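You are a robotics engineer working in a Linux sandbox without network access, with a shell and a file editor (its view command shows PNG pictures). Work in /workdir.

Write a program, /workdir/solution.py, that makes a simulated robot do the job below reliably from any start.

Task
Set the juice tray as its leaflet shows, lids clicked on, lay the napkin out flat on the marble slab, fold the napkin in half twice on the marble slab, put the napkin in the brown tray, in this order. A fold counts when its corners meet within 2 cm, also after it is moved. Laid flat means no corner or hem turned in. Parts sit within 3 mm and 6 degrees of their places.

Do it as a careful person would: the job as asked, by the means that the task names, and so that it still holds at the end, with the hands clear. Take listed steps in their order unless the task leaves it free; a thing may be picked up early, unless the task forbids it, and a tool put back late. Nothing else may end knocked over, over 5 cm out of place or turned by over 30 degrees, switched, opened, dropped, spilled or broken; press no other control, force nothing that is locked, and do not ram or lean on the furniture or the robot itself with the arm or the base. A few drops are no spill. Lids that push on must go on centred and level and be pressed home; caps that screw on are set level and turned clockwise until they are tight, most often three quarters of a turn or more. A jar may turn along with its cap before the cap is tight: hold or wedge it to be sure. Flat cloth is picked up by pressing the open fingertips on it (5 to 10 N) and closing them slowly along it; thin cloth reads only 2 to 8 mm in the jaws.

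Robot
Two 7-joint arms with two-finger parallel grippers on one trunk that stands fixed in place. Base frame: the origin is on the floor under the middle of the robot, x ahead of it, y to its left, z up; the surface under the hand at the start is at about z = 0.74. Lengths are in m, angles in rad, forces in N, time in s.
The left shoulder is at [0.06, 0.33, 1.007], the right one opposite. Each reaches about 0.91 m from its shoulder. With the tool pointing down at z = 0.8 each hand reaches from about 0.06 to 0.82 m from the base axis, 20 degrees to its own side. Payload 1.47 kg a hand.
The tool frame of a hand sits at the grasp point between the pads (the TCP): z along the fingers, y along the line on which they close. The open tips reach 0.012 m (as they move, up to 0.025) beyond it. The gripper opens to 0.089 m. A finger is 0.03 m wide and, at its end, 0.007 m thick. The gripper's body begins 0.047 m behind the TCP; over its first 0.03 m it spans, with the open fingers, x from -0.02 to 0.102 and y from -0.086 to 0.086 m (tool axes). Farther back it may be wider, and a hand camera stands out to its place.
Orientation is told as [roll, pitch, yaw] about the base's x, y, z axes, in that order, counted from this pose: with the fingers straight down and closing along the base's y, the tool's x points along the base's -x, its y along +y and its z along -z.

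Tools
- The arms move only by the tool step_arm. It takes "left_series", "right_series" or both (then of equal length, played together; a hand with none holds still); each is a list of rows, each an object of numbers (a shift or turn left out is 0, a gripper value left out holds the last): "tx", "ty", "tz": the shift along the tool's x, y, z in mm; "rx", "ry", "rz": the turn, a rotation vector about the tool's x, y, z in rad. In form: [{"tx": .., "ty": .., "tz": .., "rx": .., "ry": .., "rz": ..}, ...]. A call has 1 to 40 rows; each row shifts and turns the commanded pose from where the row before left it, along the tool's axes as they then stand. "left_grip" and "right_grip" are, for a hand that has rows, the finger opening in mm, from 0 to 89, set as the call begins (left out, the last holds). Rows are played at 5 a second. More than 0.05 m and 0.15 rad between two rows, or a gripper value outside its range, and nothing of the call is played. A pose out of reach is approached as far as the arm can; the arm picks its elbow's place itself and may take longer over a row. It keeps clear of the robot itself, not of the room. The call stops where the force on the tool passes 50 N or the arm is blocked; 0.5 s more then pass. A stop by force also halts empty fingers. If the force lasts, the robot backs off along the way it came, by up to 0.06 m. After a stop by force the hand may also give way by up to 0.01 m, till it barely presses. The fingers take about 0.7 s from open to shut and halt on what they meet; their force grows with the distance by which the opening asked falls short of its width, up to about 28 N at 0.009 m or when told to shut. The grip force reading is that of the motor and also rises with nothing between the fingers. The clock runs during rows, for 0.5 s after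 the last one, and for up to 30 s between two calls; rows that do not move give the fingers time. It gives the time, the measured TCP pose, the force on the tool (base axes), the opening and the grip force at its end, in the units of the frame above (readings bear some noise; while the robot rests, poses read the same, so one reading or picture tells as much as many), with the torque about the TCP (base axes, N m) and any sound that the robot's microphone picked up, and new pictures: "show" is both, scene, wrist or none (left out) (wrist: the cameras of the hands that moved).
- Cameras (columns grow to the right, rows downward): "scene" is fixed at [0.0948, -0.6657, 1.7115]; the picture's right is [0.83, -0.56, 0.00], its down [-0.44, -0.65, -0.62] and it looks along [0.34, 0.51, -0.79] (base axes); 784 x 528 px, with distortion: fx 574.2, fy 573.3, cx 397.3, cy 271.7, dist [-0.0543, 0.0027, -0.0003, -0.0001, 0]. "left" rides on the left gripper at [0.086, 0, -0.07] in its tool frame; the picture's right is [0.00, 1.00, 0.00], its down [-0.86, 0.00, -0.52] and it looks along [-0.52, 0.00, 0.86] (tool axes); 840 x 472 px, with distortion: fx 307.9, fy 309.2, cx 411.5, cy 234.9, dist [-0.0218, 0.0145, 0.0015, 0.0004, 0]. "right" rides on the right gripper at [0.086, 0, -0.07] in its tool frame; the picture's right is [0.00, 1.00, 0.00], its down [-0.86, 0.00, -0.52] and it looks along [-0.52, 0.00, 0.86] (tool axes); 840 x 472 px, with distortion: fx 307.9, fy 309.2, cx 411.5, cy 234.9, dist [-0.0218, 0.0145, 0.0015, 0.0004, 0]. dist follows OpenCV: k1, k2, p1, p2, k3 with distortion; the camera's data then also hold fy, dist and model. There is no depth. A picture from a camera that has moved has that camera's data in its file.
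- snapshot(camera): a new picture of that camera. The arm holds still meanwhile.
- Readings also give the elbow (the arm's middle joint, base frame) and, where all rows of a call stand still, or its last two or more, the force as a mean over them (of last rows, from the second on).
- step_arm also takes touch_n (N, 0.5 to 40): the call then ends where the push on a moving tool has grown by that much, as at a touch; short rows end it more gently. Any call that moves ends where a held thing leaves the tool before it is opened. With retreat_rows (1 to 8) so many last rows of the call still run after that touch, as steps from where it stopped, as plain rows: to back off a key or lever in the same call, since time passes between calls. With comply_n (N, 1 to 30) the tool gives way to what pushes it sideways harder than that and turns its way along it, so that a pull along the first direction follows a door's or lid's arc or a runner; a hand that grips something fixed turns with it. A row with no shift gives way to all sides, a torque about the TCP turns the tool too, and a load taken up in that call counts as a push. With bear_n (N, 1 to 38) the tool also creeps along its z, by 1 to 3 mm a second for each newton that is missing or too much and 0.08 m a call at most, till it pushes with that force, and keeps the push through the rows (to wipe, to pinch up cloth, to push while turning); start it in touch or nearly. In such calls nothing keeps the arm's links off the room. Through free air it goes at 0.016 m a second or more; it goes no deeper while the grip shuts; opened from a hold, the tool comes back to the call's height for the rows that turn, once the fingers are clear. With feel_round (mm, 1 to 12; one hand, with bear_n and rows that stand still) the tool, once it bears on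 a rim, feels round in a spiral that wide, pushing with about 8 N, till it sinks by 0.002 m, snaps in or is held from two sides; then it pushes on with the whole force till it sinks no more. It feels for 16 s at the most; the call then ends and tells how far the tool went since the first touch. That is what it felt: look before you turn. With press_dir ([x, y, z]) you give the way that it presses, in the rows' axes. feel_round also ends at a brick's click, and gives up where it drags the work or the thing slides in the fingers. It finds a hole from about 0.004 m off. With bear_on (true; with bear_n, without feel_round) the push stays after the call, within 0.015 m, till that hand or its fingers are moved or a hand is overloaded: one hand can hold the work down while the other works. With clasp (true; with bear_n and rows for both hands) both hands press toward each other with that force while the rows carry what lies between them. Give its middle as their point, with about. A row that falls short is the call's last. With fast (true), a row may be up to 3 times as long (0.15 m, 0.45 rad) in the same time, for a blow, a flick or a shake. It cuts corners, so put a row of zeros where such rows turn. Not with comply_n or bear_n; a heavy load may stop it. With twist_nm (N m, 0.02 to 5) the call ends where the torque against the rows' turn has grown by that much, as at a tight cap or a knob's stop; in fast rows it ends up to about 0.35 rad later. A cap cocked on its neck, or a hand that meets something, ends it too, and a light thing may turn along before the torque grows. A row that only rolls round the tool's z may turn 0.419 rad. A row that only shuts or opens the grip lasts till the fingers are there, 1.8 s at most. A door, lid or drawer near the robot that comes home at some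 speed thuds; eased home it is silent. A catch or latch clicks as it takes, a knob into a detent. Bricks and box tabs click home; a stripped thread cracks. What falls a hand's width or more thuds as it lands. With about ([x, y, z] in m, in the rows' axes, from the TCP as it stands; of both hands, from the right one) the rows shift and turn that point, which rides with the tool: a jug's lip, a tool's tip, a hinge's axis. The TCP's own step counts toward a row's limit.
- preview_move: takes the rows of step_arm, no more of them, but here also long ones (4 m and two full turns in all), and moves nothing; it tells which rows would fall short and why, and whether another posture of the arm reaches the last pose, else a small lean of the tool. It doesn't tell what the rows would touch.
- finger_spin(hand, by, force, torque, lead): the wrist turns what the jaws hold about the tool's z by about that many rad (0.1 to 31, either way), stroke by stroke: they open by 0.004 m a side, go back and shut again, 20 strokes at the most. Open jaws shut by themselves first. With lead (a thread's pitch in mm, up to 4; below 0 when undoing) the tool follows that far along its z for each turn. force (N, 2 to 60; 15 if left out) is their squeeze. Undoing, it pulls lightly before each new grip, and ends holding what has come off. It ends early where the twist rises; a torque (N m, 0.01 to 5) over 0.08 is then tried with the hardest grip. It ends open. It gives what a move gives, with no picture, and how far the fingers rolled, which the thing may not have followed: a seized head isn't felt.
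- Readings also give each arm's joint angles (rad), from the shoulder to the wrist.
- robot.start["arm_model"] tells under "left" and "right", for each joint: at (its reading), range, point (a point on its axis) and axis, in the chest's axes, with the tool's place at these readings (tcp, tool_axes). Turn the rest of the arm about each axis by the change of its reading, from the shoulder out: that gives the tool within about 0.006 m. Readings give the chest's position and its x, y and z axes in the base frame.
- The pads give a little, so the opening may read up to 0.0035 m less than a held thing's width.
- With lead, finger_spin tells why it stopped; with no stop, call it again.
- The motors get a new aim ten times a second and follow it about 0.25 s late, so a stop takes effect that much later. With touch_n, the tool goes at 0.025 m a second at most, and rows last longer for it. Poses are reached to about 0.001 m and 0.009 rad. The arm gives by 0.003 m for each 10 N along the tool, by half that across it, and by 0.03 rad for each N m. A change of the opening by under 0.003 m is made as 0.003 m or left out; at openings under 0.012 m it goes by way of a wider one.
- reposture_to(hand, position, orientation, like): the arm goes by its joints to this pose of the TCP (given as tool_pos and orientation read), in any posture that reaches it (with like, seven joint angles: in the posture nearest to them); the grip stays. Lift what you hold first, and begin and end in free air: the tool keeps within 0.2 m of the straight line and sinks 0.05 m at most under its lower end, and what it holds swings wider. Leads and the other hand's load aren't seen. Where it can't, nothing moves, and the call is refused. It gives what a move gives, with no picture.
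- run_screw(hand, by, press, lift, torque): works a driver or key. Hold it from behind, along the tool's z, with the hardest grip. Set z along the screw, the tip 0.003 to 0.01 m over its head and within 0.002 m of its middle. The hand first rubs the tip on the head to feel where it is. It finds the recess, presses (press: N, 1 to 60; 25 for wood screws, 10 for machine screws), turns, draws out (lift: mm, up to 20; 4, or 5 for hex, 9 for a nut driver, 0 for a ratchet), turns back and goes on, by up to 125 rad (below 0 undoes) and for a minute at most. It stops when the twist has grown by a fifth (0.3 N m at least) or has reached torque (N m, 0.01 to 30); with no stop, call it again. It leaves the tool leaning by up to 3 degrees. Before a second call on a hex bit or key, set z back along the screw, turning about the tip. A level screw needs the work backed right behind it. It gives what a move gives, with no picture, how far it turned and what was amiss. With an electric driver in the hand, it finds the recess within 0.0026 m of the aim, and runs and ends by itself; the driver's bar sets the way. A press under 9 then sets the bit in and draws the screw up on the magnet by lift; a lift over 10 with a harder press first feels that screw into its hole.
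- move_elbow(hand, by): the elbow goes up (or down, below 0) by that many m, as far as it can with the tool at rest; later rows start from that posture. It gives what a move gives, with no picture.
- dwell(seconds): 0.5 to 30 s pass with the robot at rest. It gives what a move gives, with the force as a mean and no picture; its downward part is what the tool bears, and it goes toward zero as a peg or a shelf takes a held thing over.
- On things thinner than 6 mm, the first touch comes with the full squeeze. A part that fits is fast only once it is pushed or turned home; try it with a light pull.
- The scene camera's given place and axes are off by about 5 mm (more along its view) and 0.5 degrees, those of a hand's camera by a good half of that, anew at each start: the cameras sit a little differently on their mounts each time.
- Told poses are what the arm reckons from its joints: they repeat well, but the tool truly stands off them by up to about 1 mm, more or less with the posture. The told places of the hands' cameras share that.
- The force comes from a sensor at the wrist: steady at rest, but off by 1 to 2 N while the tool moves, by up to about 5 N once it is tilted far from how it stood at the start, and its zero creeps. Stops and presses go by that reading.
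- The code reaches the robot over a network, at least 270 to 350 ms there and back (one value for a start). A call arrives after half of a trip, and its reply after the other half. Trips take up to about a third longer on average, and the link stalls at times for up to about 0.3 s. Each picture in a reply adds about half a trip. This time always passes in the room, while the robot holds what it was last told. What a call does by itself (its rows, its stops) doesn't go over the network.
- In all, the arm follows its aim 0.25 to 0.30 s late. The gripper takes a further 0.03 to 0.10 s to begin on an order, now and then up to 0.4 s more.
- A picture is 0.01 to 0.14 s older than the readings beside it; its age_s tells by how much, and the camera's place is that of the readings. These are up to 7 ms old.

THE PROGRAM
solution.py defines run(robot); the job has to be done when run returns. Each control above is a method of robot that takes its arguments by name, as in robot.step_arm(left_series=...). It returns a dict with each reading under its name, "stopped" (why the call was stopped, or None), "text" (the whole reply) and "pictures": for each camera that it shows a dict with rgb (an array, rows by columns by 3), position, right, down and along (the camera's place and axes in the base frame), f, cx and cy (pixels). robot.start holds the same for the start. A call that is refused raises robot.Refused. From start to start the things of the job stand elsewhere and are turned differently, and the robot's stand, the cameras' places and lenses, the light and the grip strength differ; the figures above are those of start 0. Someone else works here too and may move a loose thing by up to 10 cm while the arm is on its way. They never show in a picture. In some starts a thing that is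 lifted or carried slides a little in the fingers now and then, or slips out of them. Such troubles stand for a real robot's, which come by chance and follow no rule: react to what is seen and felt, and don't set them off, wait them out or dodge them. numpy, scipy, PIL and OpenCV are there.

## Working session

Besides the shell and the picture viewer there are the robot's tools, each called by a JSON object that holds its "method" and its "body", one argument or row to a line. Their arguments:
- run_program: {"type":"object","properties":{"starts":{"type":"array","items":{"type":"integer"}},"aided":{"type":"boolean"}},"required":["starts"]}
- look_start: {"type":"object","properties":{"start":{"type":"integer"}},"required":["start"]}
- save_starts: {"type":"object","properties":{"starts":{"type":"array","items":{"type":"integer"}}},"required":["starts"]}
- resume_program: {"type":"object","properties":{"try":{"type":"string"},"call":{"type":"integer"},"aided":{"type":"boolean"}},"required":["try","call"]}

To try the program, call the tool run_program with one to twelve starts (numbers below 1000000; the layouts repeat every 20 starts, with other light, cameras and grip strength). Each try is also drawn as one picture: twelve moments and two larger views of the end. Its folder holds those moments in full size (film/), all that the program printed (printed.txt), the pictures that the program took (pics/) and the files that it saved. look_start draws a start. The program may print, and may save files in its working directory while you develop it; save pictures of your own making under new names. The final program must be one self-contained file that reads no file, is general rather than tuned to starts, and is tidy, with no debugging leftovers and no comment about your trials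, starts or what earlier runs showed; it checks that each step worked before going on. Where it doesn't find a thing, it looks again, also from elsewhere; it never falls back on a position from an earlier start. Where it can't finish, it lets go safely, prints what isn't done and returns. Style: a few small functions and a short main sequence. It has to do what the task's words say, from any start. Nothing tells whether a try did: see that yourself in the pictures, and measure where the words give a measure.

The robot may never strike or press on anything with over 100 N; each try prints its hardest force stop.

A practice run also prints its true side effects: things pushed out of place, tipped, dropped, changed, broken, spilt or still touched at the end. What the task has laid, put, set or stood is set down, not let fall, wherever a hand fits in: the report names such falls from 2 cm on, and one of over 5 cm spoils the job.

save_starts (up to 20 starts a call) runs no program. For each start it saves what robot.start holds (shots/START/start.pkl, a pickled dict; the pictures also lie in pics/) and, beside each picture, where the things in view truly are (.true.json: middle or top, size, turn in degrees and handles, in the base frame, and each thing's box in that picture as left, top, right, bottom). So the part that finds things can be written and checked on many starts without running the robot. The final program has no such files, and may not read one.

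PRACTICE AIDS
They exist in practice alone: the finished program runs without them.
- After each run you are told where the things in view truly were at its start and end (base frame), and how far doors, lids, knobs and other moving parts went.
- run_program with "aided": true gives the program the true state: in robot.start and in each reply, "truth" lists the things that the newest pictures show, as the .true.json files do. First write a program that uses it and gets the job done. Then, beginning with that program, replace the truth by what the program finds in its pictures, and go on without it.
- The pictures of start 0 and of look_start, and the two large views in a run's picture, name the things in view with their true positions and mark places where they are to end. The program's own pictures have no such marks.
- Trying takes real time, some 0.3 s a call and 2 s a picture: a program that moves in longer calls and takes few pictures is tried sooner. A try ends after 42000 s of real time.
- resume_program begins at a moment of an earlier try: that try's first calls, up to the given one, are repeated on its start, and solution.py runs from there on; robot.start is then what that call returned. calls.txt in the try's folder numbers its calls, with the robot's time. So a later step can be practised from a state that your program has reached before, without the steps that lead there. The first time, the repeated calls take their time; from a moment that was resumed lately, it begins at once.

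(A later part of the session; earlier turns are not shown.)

```bash
cd /workdir; ls; ls src dev; wc -l src/*.py; cat src/d_napkin.py
```

```text
dev
pics
runs
shots
solution.py
src
start0
dev:
__pycache__
asm.py
calib.py
cl.py
core.py
d_napkin_v1.py
data.py
dbg.py
edge.py
geo.py
kin.py
last.sh
layouts.py
lib.py
log.txt
m1.png
m2.png
mont.py
n1.py
n2.py
n3.py
n4.py
nv.py
o1.py
o2.py
orth.py
ortho.py
pics.py
pv.py
s1.py
s2.py
s3.py
s4.py
s5.py
s6.py
s7.py
s8.py
sm.py
sol.py
t1.py
tcal.py
x_cl.py
x_f.py
x_off.py

src:
a_core.py
b_see.py
build.py
c_tray.py
d_napkin.py
hooks.py
z_main.py
  201 src/a_core.py
  181 src/b_see.py
   12 src/build.py
  295 src/c_tray.py
  383 src/d_napkin.py
   73 src/hooks.py
   17 src/z_main.py
 1162 total
# ---------------------------------------------------------------- seeing the napkin

SIDE = 0.273
JUT = 0.024                       # how far a folded end is slid out over the table's edge
PINCH = 0.038                     # the opening that raises one even loop of this cloth
NEAR_LEFT = 2.45
HANDS = ("left", "right")
OUTWARD = {"left": 1, "right": -1}


class Sheet:
    """The napkin as one view shows it on the table: its outline and the box round that."""

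    def __init__(self, view, centre):
        self.points = lattice(centre - 0.36, centre + 0.36, 0.001, TABLE + 0.002)
        pixels = view.pixels(self.points)
        self.top = cv2.remap(view.rgb, pixels, None, cv2.INTER_LINEAR) + 8.0
        self.blueness = np.log(self.top[..., 2] / self.top[..., 0]) * view.shows(pixels)
        mask = ndimage.binary_opening(self.blueness > 0.36, iterations=2).astype(np.uint8)
        contours = cv2.findContours(mask, cv2.RETR_EXTERNAL, cv2.CHAIN_APPROX_NONE)[0]
        contour = max(contours, key=cv2.contourArea, default=np.zeros((1, 1, 2), np.int32))
        self.outline = lookup(self.points, contour[:, 0])[:, :2]
        self.share = 1e-6 * cv2.contourArea(contour) / SIDE ** 2
        self.centroid = self.outline.mean(0)
        self.angle = np.radians((45 - cv2.minAreaRect(contour)[2]) % 90 - 45)
        self.axes = np.array([towards(self.angle), towards(self.angle + np.pi / 2)])
        local = self.outline @ self.axes.T
        self.size, self.middle = np.ptp(local, axis=0), (local.min(0) + local.max(0)) / 2 @ self.axes

    def corner(self, ahead, left):
        """The outline's point that lies farthest along one of the box's diagonals."""
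        return self.outline[(self.outline @ (vec(ahead, left) @ self.axes)).argmax()]

    def end(self, left):
        """The middle between the two left corners, or the two right ones."""
        return (self.corner(1, left) + self.corner(-1, left)) / 2

    def sides(self):
        """The lengths of the far, right, near and left side."""
        corners = np.array([self.corner(*way) for way in ((1, 1), (1, -1), (-1, -1), (-1, 1))])
        return apart(corners, np.roll(corners, -1, 0))

    def tips(self):
        """The outline's sharp points, each with the heading into the cloth and how far it is from square."""
        def spokes(reach):
            before, after = (unit(np.roll(self.outline, k, 0) - self.outline) for k in (reach, -reach))
            return (heading(before.T) - heading(after.T)) % (2 * np.pi), heading((before + after).T)

        (angle, inward), (wide, _) = spokes(26), spokes(52)
        sharp = (angle == ndimage.minimum_filter1d(angle, 41, mode="wrap")) & (angle < 2.8)
        return list(zip(self.outline[sharp], inward[sharp], (abs(angle - 1.6) + abs(wide - 1.6))[sharp]))

    def best_corner(self, side, liking):
        """The tip most like a corner whose neighbour shows too, with some liking for one side of the napkin."""
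        def cost(tip):
            point, inward, flaw = tip
            neighbour = point + SIDE * towards(inward - np.pi / 4)
            hem = min(0.5 * other[2] + 6 * apart(other[0], neighbour) for other in tips)
            return flaw + min(hem, 0.8) + liking * abs(wrapped(heading(point - self.centroid) - side))

        tips = self.tips()
        return min(tips, key=cost)


def look_down(rig, centre):
    rig.rise("left", 0.88)
    rig.go("left", reaching("left", at(centre - (0, 0.085), TABLE + 0.25), 4.71, (0, 0.45)), grip=OPEN)
    return Sheet(rig.look("left"), centre)


def table_edge(rig, slab):
    """The y at which the wood ends, to the left of the slab."""
    sheet = look_down(rig, slab + (0, 0.2))
    profile, y = np.median(sheet.blueness[220:500], 0), sheet.points[0, :, 1]
    return y[(ndimage.gaussian_filter1d(profile, 2, order=1) * (abs(y - slab[1] - 0.28) < 0.1)).argmax()]


# ---------------------------------------------------------------- handling cloth

def paths(way):
    """Each hand's list of poses, from a list of both hands' poses."""
    return {hand: [poses[hand] for poses in way] for hand in way[0]}


def sideways(x, y, height, lean):
    """A pose of the left hand with its fingers leaning along y."""
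    return tipped(vec(x, y, TABLE + height), frame(np.pi, (0, lean)))


def press(rig, spots, opening, force):
    """Sets the fingertips down on the cloth; spots holds each hand's place and yaw."""
    low = {}
    for hand, (spot, yaw) in spots.items():
        rig.go(hand, reaching(hand, at(spot, TABLE + 0.07), yaw), grip=opening)
        position, axes = reaching(hand, at(spot, TABLE + 0.007), yaw)
        tips_back = 0.013 * (max(opening - 0.02, 0) / 0.069) ** 2.2
        low[hand] = [(position + (abs(axes[2, :2]) @ (0.015, opening / 2 + 0.007) - tips_back) * UP, axes)]
    rig.move(low, step=0.03)
    rig.shift(spots, hold=4, bear_n=force)


def shut(rig, hands, **options):
    """Shuts the fingers on cloth, anew where they have halted with little force."""
    for _ in range(3):
        rig.shift(hands, grip=0, hold=1)
        log('   shut', hold_state(rig, hands))  #D
        hands = [hand for hand in hands if rig.state[hand + "_grasp_force"] < 15 or rig.width(hand) > 0.008]
        if not hands:
            break
        rig.shift(hands, grip=max(map(rig.width, hands)) + 0.004, hold=2, **options)


def keep_cloth(rig, hands):
    for hand in hands:
        keep_hold(rig, hand, 0.0005)


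def pinch(rig, spots, opening):
    press(rig, spots, opening, 8)
    rig.shift(spots, grip=0.0045, hold=2, bear_n=8)
    shut(rig, list(spots), bear_n=3)
    rig.shift(spots, 0.02 * UP, step=0.01)
    keep_cloth(rig, spots)


def slide(rig, spots, opening, shifts, turn=0.0):
    """Shifts and turns the cloth under lightly pressing fingertips."""
    press(rig, spots, opening, 3)
    ways = {}
    for (hand, (_, yaw)), shift in zip(spots.items(), shifts):
        tip = rig.aim[hand][0] + TIP * rig.aim[hand][1][:, 2]
        ways[hand] = [reaching(hand, tip + at(shift, 0) * part, yaw + turn * part) for part in (0.25, 0.5, 0.75, 1)]
    rig.move(ways, step=0.012, bear_n=3)
    rig.shift(spots, 0.05 * UP)


def scoop(rig, x, edge):
    """Takes an end that juts out over the table's edge by its faces, lifting it where it droops."""
    rig.go("left", sideways(x, edge + 0.06, 0.1, -0.6))
    rig.move({"left": [sideways(x, edge + 0.05, -0.008, -1.6), sideways(x, edge + 0.001, -0.008, -1.6)]}, grip=0.054)
    rig.move({"left": [sideways(x, edge + 0.002, 0.01, -1.6), sideways(x, edge + 0.003, 0.024, -1.57)]}, step=0.008)
    rig.move({"left": [sideways(x, edge + 0.003, 0.01, -1.55)]}, grip=0.014, hold=1)
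    shut(rig, ["left"])
    log('NOTE scoop', hold_state(rig, ['left']), rig.force('left'))  #D
    keep_cloth(rig, ["left"])


def set_down(rig, hand):
    """Lowers whatever a hand still holds, opens it and lifts it clear."""
    if 0.0005 < rig.width(hand) < 0.06 and rig.state[hand + "_grasp_force"] > 10:
        rig.shift([hand], min(TABLE + 0.05 - rig.aim[hand][0][2], 0) * UP, touch_n=4)
    rig.shift([hand], grip=min(rig.width(hand) + 0.03, OPEN), hold=2)
    rig.rise(hand, 0.86)


# ---------------------------------------------------------------- the napkin's steps

class Napkin:
    """The steps of the napkin's work, each with the check of what it should leave."""

    def __init__(self, rig, slab, tray):
        self.rig, self.slab, self.tray = rig, slab, tray
        rig.reposture("left", at(slab, 1.0), 4.4)
        tag('edge')  #D
        self.edge = table_edge(rig, slab)
        log('   EDGE', mm(self.edge - slab[1]))  #D
        self.spreads, self.drags = 0, 5
        self.find(slab + (0.2, 0.05))

    def find(self, centre):
        """Looks at the napkin from straight above, with the right hand out of the way."""
        if self.rig.aim["right"][0][1] > self.slab[1] - 0.35:
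            self.rig.rise("right", 0.86)
            self.rig.go("right", (at(self.slab * (0, 1) + (0.36, -0.45), 1.0), frame(1.9)))
        for place in (centre, self.slab, self.slab + (0.2, 0), self.slab + (0, 0.2), self.tray):
            self.sheet = look_down(self.rig, place)
            if self.sheet.share > 0.05:
                if apart(self.sheet.middle, place) > 0.06:
                    self.sheet = look_down(self.rig, self.sheet.middle)
                show(self.sheet)  #D
                return
        raise Trouble("the napkin was not found")

    def take_corner(self, hand, tip):
        """Pinches a corner across the hem that leads to the other hand."""
        point, inward, flaw = tip
        log('   corner', hand, mm(point), round(flaw, 2))  #D
        along, across = inward - OUTWARD[hand] * np.pi / 4, inward + OUTWARD[hand] * np.pi / 4
        pinch(self.rig, {hand: (point + 0.018 * towards(along) + 0.032 * towards(across), along)}, PINCH)

    def turn_round(self):
        """Turns the napkin till its best corner points to the near left."""
        spot, goal = self.sheet.centroid, self.slab + (0.05, 0)
        turn = wrapped(NEAR_LEFT - heading(self.sheet.best_corner(2.4 * self.spreads, 0.1)[0] - spot))
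        log('NOTE turn', round(turn, 2))  #D
        slide(self.rig, {"left": (spot, bearing("left", spot) + np.pi - turn / 2)}, 0.085, [goal - spot], turn)
        tag('turned')  #D
        self.find(goal)

    def spread(self):
        """Takes the napkin by two neighbouring corners, lets it hang and lays it down toward the robot."""
        def hem(x, height):
            return {hand: reaching(hand, at(self.slab + (x, 0.01 + 0.114 * side), TABLE + height), -side * np.pi / 2)
                    for hand, side in OUTWARD.items()}

        rig, near = self.rig, np.clip((0.39, 0.33), self.slab + (-0.125, 0.08), self.slab + (-0.09, 0.13))
        self.spreads, self.drags = self.spreads + 1, 0
        tip = self.sheet.best_corner(NEAR_LEFT, 2)
        self.take_corner("left", tip)
        rig.rise("left", TABLE + min(0.075, 0.3 * apart(tip[0], near)))
        rig.go("left", reaching("left", at(near, TABLE + 0.04), -np.pi / 2), step=0.025)
        keep_cloth(rig, ["left"])
        rig.go("right", reaching("right", at(near + (0.03, -0.29), TABLE + 0.22), 1.57, (0, -0.4)), grip=OPEN)
        tag('second')  #D
        sheet = Sheet(rig.look("right"), near)
        show(sheet)  #D
        tips = [tip for tip in sheet.tips() if apart(tip[0], near) > 0.16 and tip[0][1] < near[1] - 0.08]
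        if not tips:
            raise Slipped
        self.take_corner("right", min(tips, key=lambda tip: tip[0][1] + abs(apart(tip[0], near) - 0.24) + 0.06 * tip[2]))
        rig.move(paths([hem(-0.03, 0.1), hem(0.05, 0.2), hem(0.1, 0.26), hem(0.17, 0.26)]), step=0.025, hold=2)
        log('   hang', hold_state(rig, HANDS), rig.force('left'), rig.force('right'))  #D
        keep_cloth(rig, HANDS)
        rig.move(paths([hem(0.17, 0.23), hem(0.12, 0.205), hem(0.07, 0.16), hem(-0.02, 0.075), hem(-0.135, 0.03),
                        hem(-0.13, 0.016), hem(-0.12, 0.008)]), step=0.02)
        rig.shift(HANDS, grip=PINCH, hold=3)
        rig.shift(HANDS, 0.08 * UP)

    def smooth(self):
        """Draws two corners away from the rest, which rolls out the ridges and brings the napkin onto the slab."""
        sheet = self.sheet
        ahead = 1 if sheet.corner(1, 1)[0] + sheet.corner(1, -1)[0] < 2 * self.slab[0] + SIDE + 0.04 else -1
        corners = {hand: sheet.corner(ahead, side) for hand, side in OUTWARD.items()}
        slack = min(SIDE - 0.004 - apart(*corners.values()), 0.03)
        shifts = [self.slab + (ahead * SIDE / 2, side * (apart(*corners.values()) + max(slack, 0)) / 2) - corners[hand]
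                  for hand, side in OUTWARD.items()]
        needed = np.clip(SIDE + 0.005 - min(sheet.sides()[1::2]), 0.025, 0.07)
        extra = vec(ahead * max(needed - ahead * np.mean(shifts, 0)[0], 0), 0)
        spots = {hand: (corners[hand] - (0.025 * ahead, 0.028 * side) @ sheet.axes, -side * np.pi / 2)
                 for hand, side in OUTWARD.items()}
        slide(self.rig, spots, 0.02, [shift + extra for shift in shifts])
        self.drags += 1

    def lay_flat(self):
        if self.drags < 5 and self.sheet.share > (0.7, 0.86, 0.92, 0.94, 0.95)[self.drags]:
            self.smooth()
        else:
            if self.spreads:
                self.turn_round()
            self.spread()
        return self.slab

    def is_flat(self):
        sheet = self.sheet
        return sheet.sides().min() > SIDE - 0.018 and sheet.share > 0.96 and abs(sheet.outline - self.slab).max() < 0.175

    def fold_once(self):
        """Lifts the napkin by its midline and lays the two hanging halves down together."""
        def crease(x, height, lean=0.0):
            return {hand: reaching(hand, at(goal + (x, side * half), TABLE + height), -side * np.pi / 2, (lean, 0))
                    for hand, side in OUTWARD.items()}

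        rig, across = self.rig, unit(self.sheet.end(1) - self.sheet.end(-1))
        spots = {hand: (self.sheet.end(side) - 0.028 * side * across, heading(-side * across)) for hand, side in OUTWARD.items()}
        half, goal = apart(spots["left"][0], spots["right"][0]) / 2, vec(max(0.35, self.slab[0] - 0.145) + 0.025, self.slab[1])
        pinch(rig, spots, PINCH)
        rig.move(paths([crease(self.sheet.middle[0] - goal[0], 0.14), crease(0.2, 0.145)]), step=0.025, hold=3)
        keep_cloth(rig, HANDS)
        rig.move(paths([crease(0.19, 0.122), crease(0.15, 0.104, 0.05), crease(0.095, 0.083, 0.15),
                        crease(0.04, 0.045, 0.35), crease(0, 0.014, 0.55)]), step=0.02)
        rig.shift(HANDS, grip=0.02, hold=1)
        rig.move(paths([crease(-0.035, 0.032, 0.55), crease(-0.035, 0.1, 0.3), crease(0, 0.2)]), step=0.02)
        rig.reposture("right", at(self.slab * (0, 1) + (0.36, -0.45), 1.05), 1.5)
        rig.reposture("left", at(self.slab, 1.0), 4.4)
        return goal + (0.04, 0)

    def is_strip(self):
        return self.is_folded(SIDE / 2 + 0.002, SIDE)

    def is_folded(self, depth, width):
        """Whether the outline is a full box of that size; an end that juts out may droop."""
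        sheet = self.sheet
        misfit = sheet.size - (depth, width)
        misfit[1] -= max(min(misfit[1], 0), -0.025) * (sheet.end(1)[1] > self.edge)
        return abs(misfit).max() < 0.016 and sheet.share * SIDE ** 2 > 0.88 * sheet.size.prod()

    def juts(self, width):
        return abs(self.sheet.end(-1)[1] + width - self.edge - JUT) < 0.01 and abs(self.sheet.angle) < 0.07

    def slide_strip(self):
        """Slides the strip till its left end juts out over the table's edge."""
        sheet = self.sheet
        spot = sheet.end(-1) + min(SIDE - 0.06, self.edge - 0.03 - sheet.end(-1)[1]) * sheet.axes[1]
        goal = vec(max(0.35, self.slab[0] - 0.155) + SIDE / 4, self.edge + JUT - SIDE + apart(spot, sheet.end(-1)))
        slide(self.rig, {"left": (spot, sheet.angle - np.pi / 2)}, 0.075, [goal - spot], -sheet.angle)
        return vec(goal[0], self.edge - 0.1)

    def fold_again(self):
        """Takes the strip's jutting end by its faces and turns it over like a page."""
        rig, far = self.rig, self.sheet.corner(1, -1)
        start = vec(self.sheet.corner(1, 1)[0] - 0.05, self.edge + 0.003)
        goal = vec(far[0] - 0.05, 2 * self.sheet.end(-1)[1] + SIDE - 0.003 - start[1])
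        scoop(rig, start[0], self.edge)
        way = ((0.02, 0.02, -1.2), (0.12, 0.05, -0.8), (0.3, 0.075, -0.3), (0.55, 0.075, 0.15), (0.8, 0.05, 0.55),
               (0.95, 0.027, 0.8), (1, 0.015, 0.9))
        rig.move({"left": [sideways(*(start + part * (goal - start)), height, lean) for part, height, lean in way]},
                 step=0.02, touch_n=12)
        log('   paged', hold_state(rig, ["left"]), rig.force("left"))  #D
        rig.shift(["left"], grip=0.012, hold=2)
        rig.move({"left": [sideways(*(goal - (0, 0.035)), 0.018, 0.9), sideways(*(goal - (0, 0.05)), 0.1, 0.3)]}, step=0.015)
        return goal + (-0.023, 0.04)

    def fold_by_pinch(self):
        """Lifts the strip by its midline and lays the two hanging halves down together."""
        def crease(y, height, lean=0.0):
            return reaching("left", at(goal - (0, way * y), TABLE + height), np.pi, (0, -way * lean))

        rig, sheet, way = self.rig, self.sheet, V['way']
        goal = vec(max(0.37, self.slab[0] - 0.06), self.slab[1] + (0.11 if way > 0 else 0))
        pinch(rig, {"left": (sheet.middle + V['bias'] * sheet.axes[0], sheet.angle + np.pi)}, PINCH)
        log('NOTE pinch', hold_state(rig, ['left']))  #D
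        rig.move({"left": [crease(way * (goal - sheet.middle)[1], 0.14), crease(0.2, 0.145)]}, step=0.025, hold=3)
        keep_cloth(rig, ["left"])
        rig.move({"left": [crease(0.19, 0.122), crease(0.15, 0.104, 0.05), crease(0.095, 0.083, 0.15),
                           crease(0.04, 0.045, 0.35), crease(0, 0.016, 0.55)]}, step=0.02)
        rig.shift(["left"], grip=0.02, hold=1)
        rig.move({"left": [crease(-0.035, 0.034, 0.55), crease(-0.035, 0.1, 0.3)]}, step=0.02)
        return goal - (0, way * 0.04)

    def is_packet(self):
        return self.is_folded(SIDE / 2 + 0.004, SIDE / 2 + 0.002)

    def slide_packet(self):
        """Slides and turns the packet till its open end juts out over the table's edge."""
        sheet, goal = self.sheet, vec(max(0.36, self.slab[0] - 0.1), self.edge + JUT - SIDE / 4)
        turn = -sheet.angle
        slide(self.rig, {"left": (sheet.middle, sheet.angle - np.pi / 2)}, 0.075, [goal - sheet.middle], turn)
        return goal

    def put_in_tray(self):
        """Scoops up the packet's jutting end, takes it by its faces and lays the packet into the tray."""
        rig, x, edge, (to_x, to_y) = self.rig, self.sheet.middle[0], self.edge, self.tray
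        scoop(rig, x, edge)
        rig.move({"left": [sideways(x, edge + 0.008, 0.03, -1.3), sideways(x, edge - 0.02, 0.08, -0.8),
                           sideways(x, edge - 0.06, 0.16, -0.3), sideways(to_x, to_y - 0.07, 0.16, -0.3)]}, step=0.025)
        keep_cloth(rig, ["left"])
        way = ((-0.068, 0.126, -0.3), (-0.04, 0.102, -0.45), (0.005, 0.066, -0.65), (0.045, 0.022, -0.75))
        rig.move({"left": [sideways(to_x, to_y + y, height, lean) for y, height, lean in way]}, step=0.015, touch_n=12)
        log('   laid', hold_state(rig, ["left"]), rig.force("left"))  #D
        rig.shift(["left"], grip=rig.width("left") + 0.014, hold=2)
        rig.move({"left": [sideways(to_x, to_y + 0.075, 0.038, -0.75), sideways(to_x, to_y + 0.09, 0.1, -0.4),
                           sideways(to_x, to_y + 0.09, 0.22, 0)]}, step=0.015)
        return self.tray

    def is_in_tray(self):
        return self.is_packet() and abs(self.sheet.outline - self.tray).max() < 0.105


def do_napkin(rig, slab, tray):
    """Takes the steps in turn; a step that has changed nothing is repeated, a spoilt fold begun anew."""
    napkin, stage = Napkin(rig, slab, tray), 0
    steps = ((napkin.lay_flat, napkin.is_flat), (napkin.fold_once, napkin.is_strip),
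             (napkin.slide_strip, lambda: napkin.is_strip() and napkin.juts(SIDE)), (napkin.fold_again, napkin.is_packet),
             (napkin.slide_packet, lambda: napkin.is_packet() and napkin.juts(SIDE / 2)), (napkin.put_in_tray, napkin.is_in_tray))
    for _ in range(V.get('rounds', 45)):
        step, done = steps[stage]
        try:
            log('STEP', step.__name__, f"t={rig.state['time']:.0f}")  #D
            place = step()
        except Slipped:
            log('   SLIPPED', hold_state(rig, HANDS))  #D
            print("The fingers lost the napkin or did not get it.")
            for hand in HANDS:
                set_down(rig, hand)
            place = slab
        tag(step.__name__)  #D
        napkin.find(place)
        while stage >= 0 and not steps[stage][1]():
            stage -= 1
        stage += 1
        if stage == len(steps):
            return
    raise Trouble("the napkin is not folded and in the tray")
```

```bash
cd /workdir; cat src/a_core.py src/z_main.py src/hooks.py src/build.py
```

```text
"""Sets the juice tray, then lays the napkin flat, folds it twice and puts it in the tray."""
from dataclasses import dataclass
from functools import cached_property

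import cv2
import numpy as np
from scipy import ndimage
from scipy.optimize import least_squares
from scipy.spatial.transform import Rotation

TABLE = 0.74
TIP = 0.025                       # nearly shut fingertips beyond the TCP
OPEN = 0.089
SHOULDER = {"left": np.array([0.06, 0.33]), "right": np.array([0.06, -0.33])}
FINGERS_DOWN = np.diag([-1.0, 1.0, -1.0])
UP = np.array([0.0, 0.0, 1.0])


class Trouble(Exception):
    """A step that could not be done."""


class Slipped(Exception):
    """The fingers have lost what they should hold."""


# ---------------------------------------------------------------- geometry

def vec(*values):
    return np.array(values, float)


def at(xy, z):
    return vec(xy[0], xy[1], z)


def unit(v):
    return v / (np.linalg.norm(v, axis=-1, keepdims=True) + 1e-12)


def apart(a, b):
    return np.linalg.norm((a - b)[..., :2], axis=-1)


def heading(v):
    return np.arctan2(v[1], v[0])


def towards(angle):
    return vec(np.cos(angle), np.sin(angle))


def wrapped(angle):
    return heading(towards(angle))


def turned(rotvec):
    return Rotation.from_rotvec(rotvec).as_matrix()


def turn_between(first, second):
    return Rotation.from_matrix(first.T @ second).as_rotvec()


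def frame(yaw, lean=(0, 0)):
    """Tool axes for a yaw, with the fingers leaning along the level vector lean (rad)."""
    return turned([lean[1], -lean[0], 0]) @ turned(yaw * UP) @ FINGERS_DOWN


def yaw_and_lean(axes):
    lean = unit(axes[:2, 2]) * np.arctan2(np.linalg.norm(axes[:2, 2]), -axes[2, 2])
    return heading(-(turned([-lean[1], lean[0], 0]) @ axes)[:, 0]), lean


def bearing(hand, position):
    return heading(position[:2] - SHOULDER[hand])


def wrist_turn(hand, position, yaw):
    """The yaw counted from the arm's own direction; the wrist cannot pass through 0."""
    return (yaw - bearing(hand, position)) % (2 * np.pi)


def tipped(tip, axes):
    """The pose that puts the fingertips at tip."""
    return tip - TIP * axes[:, 2], axes


def reaching(hand, tip, yaw, lean=(0, 0)):
    """The pose that puts the fingertips at tip, leaning out or in as far as the arm needs."""
    out = unit(tip[:2] - SHOULDER[hand])
    for extra in sorted(np.arange(-0.5, 1.0, 0.025), key=abs):
        axes = frame(yaw, np.array(lean) + extra * out)
        wrist = tip - 0.289 * axes[:, 2] - at(SHOULDER[hand], 1.007)
        if np.linalg.norm(wrist) < 0.69 and np.linalg.norm(wrist[:2]) > 0.232:
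            break
    return tipped(tip, axes)


def lattice(low, high, step, z):
    """Points of a level rectangle; rows run along x and columns along y."""
    x, y = np.meshgrid(np.arange(low[0], high[0], step), np.arange(low[1], high[1], step), indexing="ij")
    return np.stack([x, y, np.full_like(x, z)], -1)


def lookup(points, pixels):
    """The points of a lattice at pixels (column, row) of a picture drawn on it."""
    return points[0, 0] + np.asarray(pixels, float) @ (np.array([points[0, 1], points[1, 0]]) - points[0, 0])


# ---------------------------------------------------------------- the robot

class Rig:
    """Keeps the commanded pose and the camera correction of both hands."""

    def __init__(self, robot):
        self.robot, self.state, self.snaps = robot, robot.start, 0
        self.aim = {hand: self.pose(hand) for hand in SHOULDER}
        self.fix = {hand: np.zeros(6) for hand in SHOULDER}

    def pose(self, hand):
        axes = Rotation.from_euler("xyz", self.state[hand + "_orientation"]).as_matrix() @ FINGERS_DOWN
        return np.array(self.state[hand + "_tool_pos"]), axes

    def width(self, hand):
        return self.state[hand + "_grip_width"]

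    def force(self, hand):
        return np.array(self.state[hand + "_force"])

    def rows(self, paths, step):
        """Cuts the hands' ways into rows of equal number."""
        rows = {hand: [] for hand in paths}
        now = {hand: self.aim[hand] for hand in paths}
        for goals in zip(*paths.values()):
            legs = {hand: (position - now[hand][0], turn_between(now[hand][1], axes))
                    for hand, (position, axes) in zip(paths, goals)}
            count = 1 + int(max(max(np.linalg.norm(shift) / step, np.linalg.norm(turn) / 0.14)
                                for shift, turn in legs.values()))
            for hand, (shift, turn) in legs.items():
                for i in range(count):
                    values = np.r_[1000 * shift @ now[hand][1] @ turned(turn * i / count), turn] / count
                    rows[hand].append(dict(zip(("tx", "ty", "tz", "rx", "ry", "rz"), values.tolist())))
            now = dict(zip(paths, goals))
        return rows

    def move(self, paths, grip=None, step=0.045, hold=0, **options):
        """Leads hands through lists of (position, axes); tells whether they got to the end."""
        rows = {hand: series + [{"tx": 0.0}] * hold for hand, series in self.rows(paths, step).items()}
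        grips = {} if grip is None else {hand + "_grip": 1000 * float(min(grip, OPEN)) for hand in paths}
        for first in range(0, len(next(iter(rows.values()))), 40):
            series = {hand + "_series": rows[hand][first:first + 40] for hand in paths}
            self.state = self.robot.step_arm(**series, **grips, **options)
            self.snaps += "snap" in str(self.state.get("heard"))
            cut = self.state["stopped"] or any("out of reach" in key for key in self.state)
            if cut:
                break
        for hand, path in paths.items():
            self.track(hand, *path[-1], cut, "bear_n" in options)
        return not cut

    def track(self, hand, position, axes, cut, crept):
        """Draws the aim toward the readings: wholly after a stop, gently in free air, not under load."""
        shift, turn = self.pose(hand)[0] - position, turn_between(axes, self.pose(hand)[1])
        free = np.linalg.norm(self.force(hand)) < 4
        follow = 1 if cut or crept or free and np.linalg.norm(shift) > 0.003 else 0.3 * free
        swing = 1 if cut or free and np.linalg.norm(turn) > 0.02 else 0.3 * free
        self.aim[hand] = position + follow * shift, axes @ turned(swing * turn)

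    def shift(self, hands, by=(0, 0, 0), **options):
        return self.move({hand: [(self.aim[hand][0] + by, self.aim[hand][1])] for hand in hands}, **options)

    def rise(self, hand, z, **options):
        return self.shift([hand], max(z - self.aim[hand][0][2], 0) * UP, **options)

    def go(self, hand, pose, **options):
        """Goes straight to a pose, turning the wrist the way round that its joint allows."""
        ends = []
        for position, axes in (self.aim[hand], pose):
            yaw, lean = yaw_and_lean(axes)
            ends.append(np.r_[position, wrist_turn(hand, position, yaw), lean])
        way = [(p[:3], frame(bearing(hand, p) + p[3], p[4:])) for p in np.linspace(*ends, 5)[1:]]
        return self.move({hand: way}, **options)

    def reposture(self, hand, position, turn):
        """Goes by the joints to an upright pose, with the elbow up and the wrist not flipped."""
        yaw = wrapped(bearing(hand, position) + turn)
        side, out = np.sign(SHOULDER[hand][1]), 3.5 * (apart(position[:2], SHOULDER[hand]) - 0.47)
        like = vec(-side * bearing(hand, position), out, 0, 1.9 - out, 0, 1.25, side * (turn - np.pi))
        self.state = self.robot.reposture_to(hand=hand, position=position.tolist(),
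                                             orientation=[0, 0, float(yaw)], like=like.tolist())
        self.aim[hand] = position, frame(yaw)

    def park(self, hand):
        self.rise(hand, 0.98)
        self.reposture(hand, at(SHOULDER[hand] * (1, 1.6) + (0.27, 0), 1.02), np.pi)

    def look(self, hand, pose=None):
        if pose is not None:
            self.go(hand, pose)
        return View(self.robot.snapshot(camera=hand)["pictures"][hand], self.fix[hand])
def run(robot):
    robot = spy_on(robot)  #D
    rig = Rig(robot)
    try:
        scene = Scene(rig, find_slab(rig))
        log('SLAB', mm(scene.slab), truth('marble slab'))  #D
        set_tray(scene)
        do_napkin(rig, scene.slab, scene.tray()[0])
        print("The tray is set and the folded napkin lies in it.")
    except (Trouble, robot.Refused) as trouble:
        log(traceback.format_exc()[-400:])  #D
        print(f"Not finished: {trouble}; the steps after that are not done either.")
        for hand in HANDS:
            set_down(rig, hand)
    for hand in HANDS:
        rig.park(hand)
    log('END', f"t={rig.state['time']:.0f}")  #D
# dev hooks, pasted before the sources in a dev build
import sys; sys.path.insert(0,'/workdir/dev')
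import time, os, pickle, builtins, traceback
np.set_printoptions(precision=3,suppress=True,linewidth=200,legacy='1.25')
_log=None
def log(*a):
    global _log
    if _log is None: _log=open('log.txt','a',buffering=1)
    builtins.print(*a,file=_log)
def mm(v,d=0):
    if v is None: return 'None'
    v=np.round(np.array(v,float)*1000,d)
    return str((v.astype(int) if d==0 else v).tolist()).replace(' ','')
def variant(t):
    k=0
    while True:
        try: os.mkdir(f'/tmp/var_{t}_{k}'); log('VARIANT',k); return k
        except FileExistsError: k+=1
SPY=None
class Spy:
    def __init__(s,robot):
        s.r=robot; s.start=robot.start; s.Refused=robot.Refused; s.n=0; s.t0=time.time(); s.truth={}; s.keep(robot.start); s.tag=''; s.np=0; s.all=open('calls.log','a',buffering=1)
    def keep(s,st):
        if st.get('truth'):
            for n in {t['name'] for t in st['truth']}: s.truth[n]=[t for t in st['truth'] if t['name']==n]
    def __getattr__(s,name):
        f=getattr(s.r,name)
        def call(**kw):
            try: st=f(**kw)
            except s.Refused as e: log('REFUSED',name,str(e)[:200]); raise
            s.n+=1; s.keep(st)
            if name=='snapshot':
                s.np+=1; p=st['pictures'][kw['camera']]; fn=f"p{s.np:03d}_{kw['camera'][0]}_{s.tag}"
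                pickle.dump({**p,'rgb':cv2.imencode('.jpg',p['rgb'][...,::-1],[1,97])[1],'truth':st.get('truth')},open(fn+'.pkl','wb'))
                builtins.print(f'[{s.n}] pic',fn,file=s.all)
            elif 'time' in st:
                hs=[h for h in ('left','right') if h+'_series' in kw or kw.get('hand')==h]
                o=f"[{s.n}] t={st['time']:.0f} "+(name+' ' if name!='step_arm' else '')+' '.join(f"{k}={v}" for k,v in kw.items() if not k.endswith('_series') and not k.endswith('_grip') and k not in('like','position','orientation','hand'))
                for h in hs:
                    j=st[h+'_joint angles']
                    o+=f" |{h[0]} {mm(st[h+'_tool_pos'])} F{np.round(st[h+'_force'],1).tolist()} w{st[h+'_grip_width']*1000:.1f} g{st[h+'_grasp_force']:.0f}"+(f" FLIP{np.round(j,1).tolist()}" if j[5]<0.1 or abs(j[4])>1.5 or abs(j[2])>2.5 else '')
                ex={k:v for k,v in st.items() if k not in ('text','truth','pictures','time','stopped') and not k.startswith(('left_','right_','chest','left joints','right joints','stopped in'))}
                o+=f" {(st['stopped'] or '')[:130]} {str(ex)[:160] if ex else ''} W{time.time()-s.t0:.0f}"
                builtins.print(o,file=s.all)
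                ex.pop('stops so far',0)
                if (ex and ex!={'heard':'snap'}) or (st['stopped'] and 'touch_n' not in kw): log(o)
            return st
        return call
def spy_on(robot):
    global SPY
    SPY=Spy(robot); return SPY
def tag(t):
    if SPY: SPY.tag=t.replace(' ','')
_N={'shaker':'white spice shaker','orange cup':'orange juice cup','green cup':'green juice cup','orange lid':'orange cup lid','green lid':'green cup lid','first straw':'steel straw','second straw':'steel straw','beaker':'black pulp beaker','pusher':'green pusher'}
def _t(name,near):
    ts=SPY.truth.get(_N.get(name,name),[]) if SPY else []
    if not ts: return None
    return ts[0] if near is None else min(ts,key=lambda t:np.linalg.norm(np.array(t['centre'][:2])-near[:2]))
def err(name,base):
    t=_t(name,base); return '' if t is None or base is None else 'err'+mm(base[:2]-t['centre'][:2])
def truth(name,near=None):
    t=_t(name,near); return '' if t is None else f"true{mm(t.get('centre',t.get('top')))} t{t.get('tilt','')}"
OFFSET={}
def offset(name): return OFFSET.pop(name,0)
def hold_state(rig,hs): return ' '.join(f"{h[0]}:w{rig.width(h)*1000:.1f},g{rig.state[h+'_grasp_force']:.0f}" for h in hs)
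def nap():
    t=SPY.truth.get('napkin') if SPY else None
    if not t: return ''
    c=np.array(t[0]['own_corners']); d=lambda i,j:np.linalg.norm(c[i]-c[j])
    g=sorted([d(0,1),d(1,2),d(2,3),d(3,0),d(0,2),d(1,3)])
    return f"open {t[0]['lies_open']} top {mm(t[0]['top_z']-0.74)} "+(f"gaps {mm(g[:2])}" if g[1]<0.06 and g[5]>0.15 else f"gap {mm(g[5])}" if g[5]<=0.15 else mm(c-[0,0,0.74]))
def show(s): log(f'  [{SPY.n}] SHEET p{SPY.np}',SPY.tag,'mid',mm(s.middle),'size',mm(s.size),'ang',round(s.angle,2),'area',round(s.share,3),"sides",mm(s.sides()),'|',nap())
V={'rounds':12,'depth':0.032,'open':0.038,'shake':1,'release':1}
# build.py dev [extra main file] | final
import sys,glob,re
mode=sys.argv[1]; fs=sorted(glob.glob('/workdir/src/[a-z]_*.py'))
src='\n\n\n'.join(open(f).read().strip('\n') for f in fs)+'\n'
if mode=='final':
    src='\n'.join(l for l in src.split('\n') if not l.rstrip().endswith('#D')).replace('#F ','')
else:
    src=src.replace('\nTABLE = 0.74','\n'+open('/workdir/src/hooks.py').read()+'\nTABLE = 0.74',1)
    if len(sys.argv)>2: src+='\n\n'+open(sys.argv[2]).read()
open('/workdir/dev/sol.py','w').write(src)
if mode!='lib': open('/workdir/solution.py','w').write(src)
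compile(src,'solution.py','exec'); print('built',mode,len(src.split('\n')),'lines')
```

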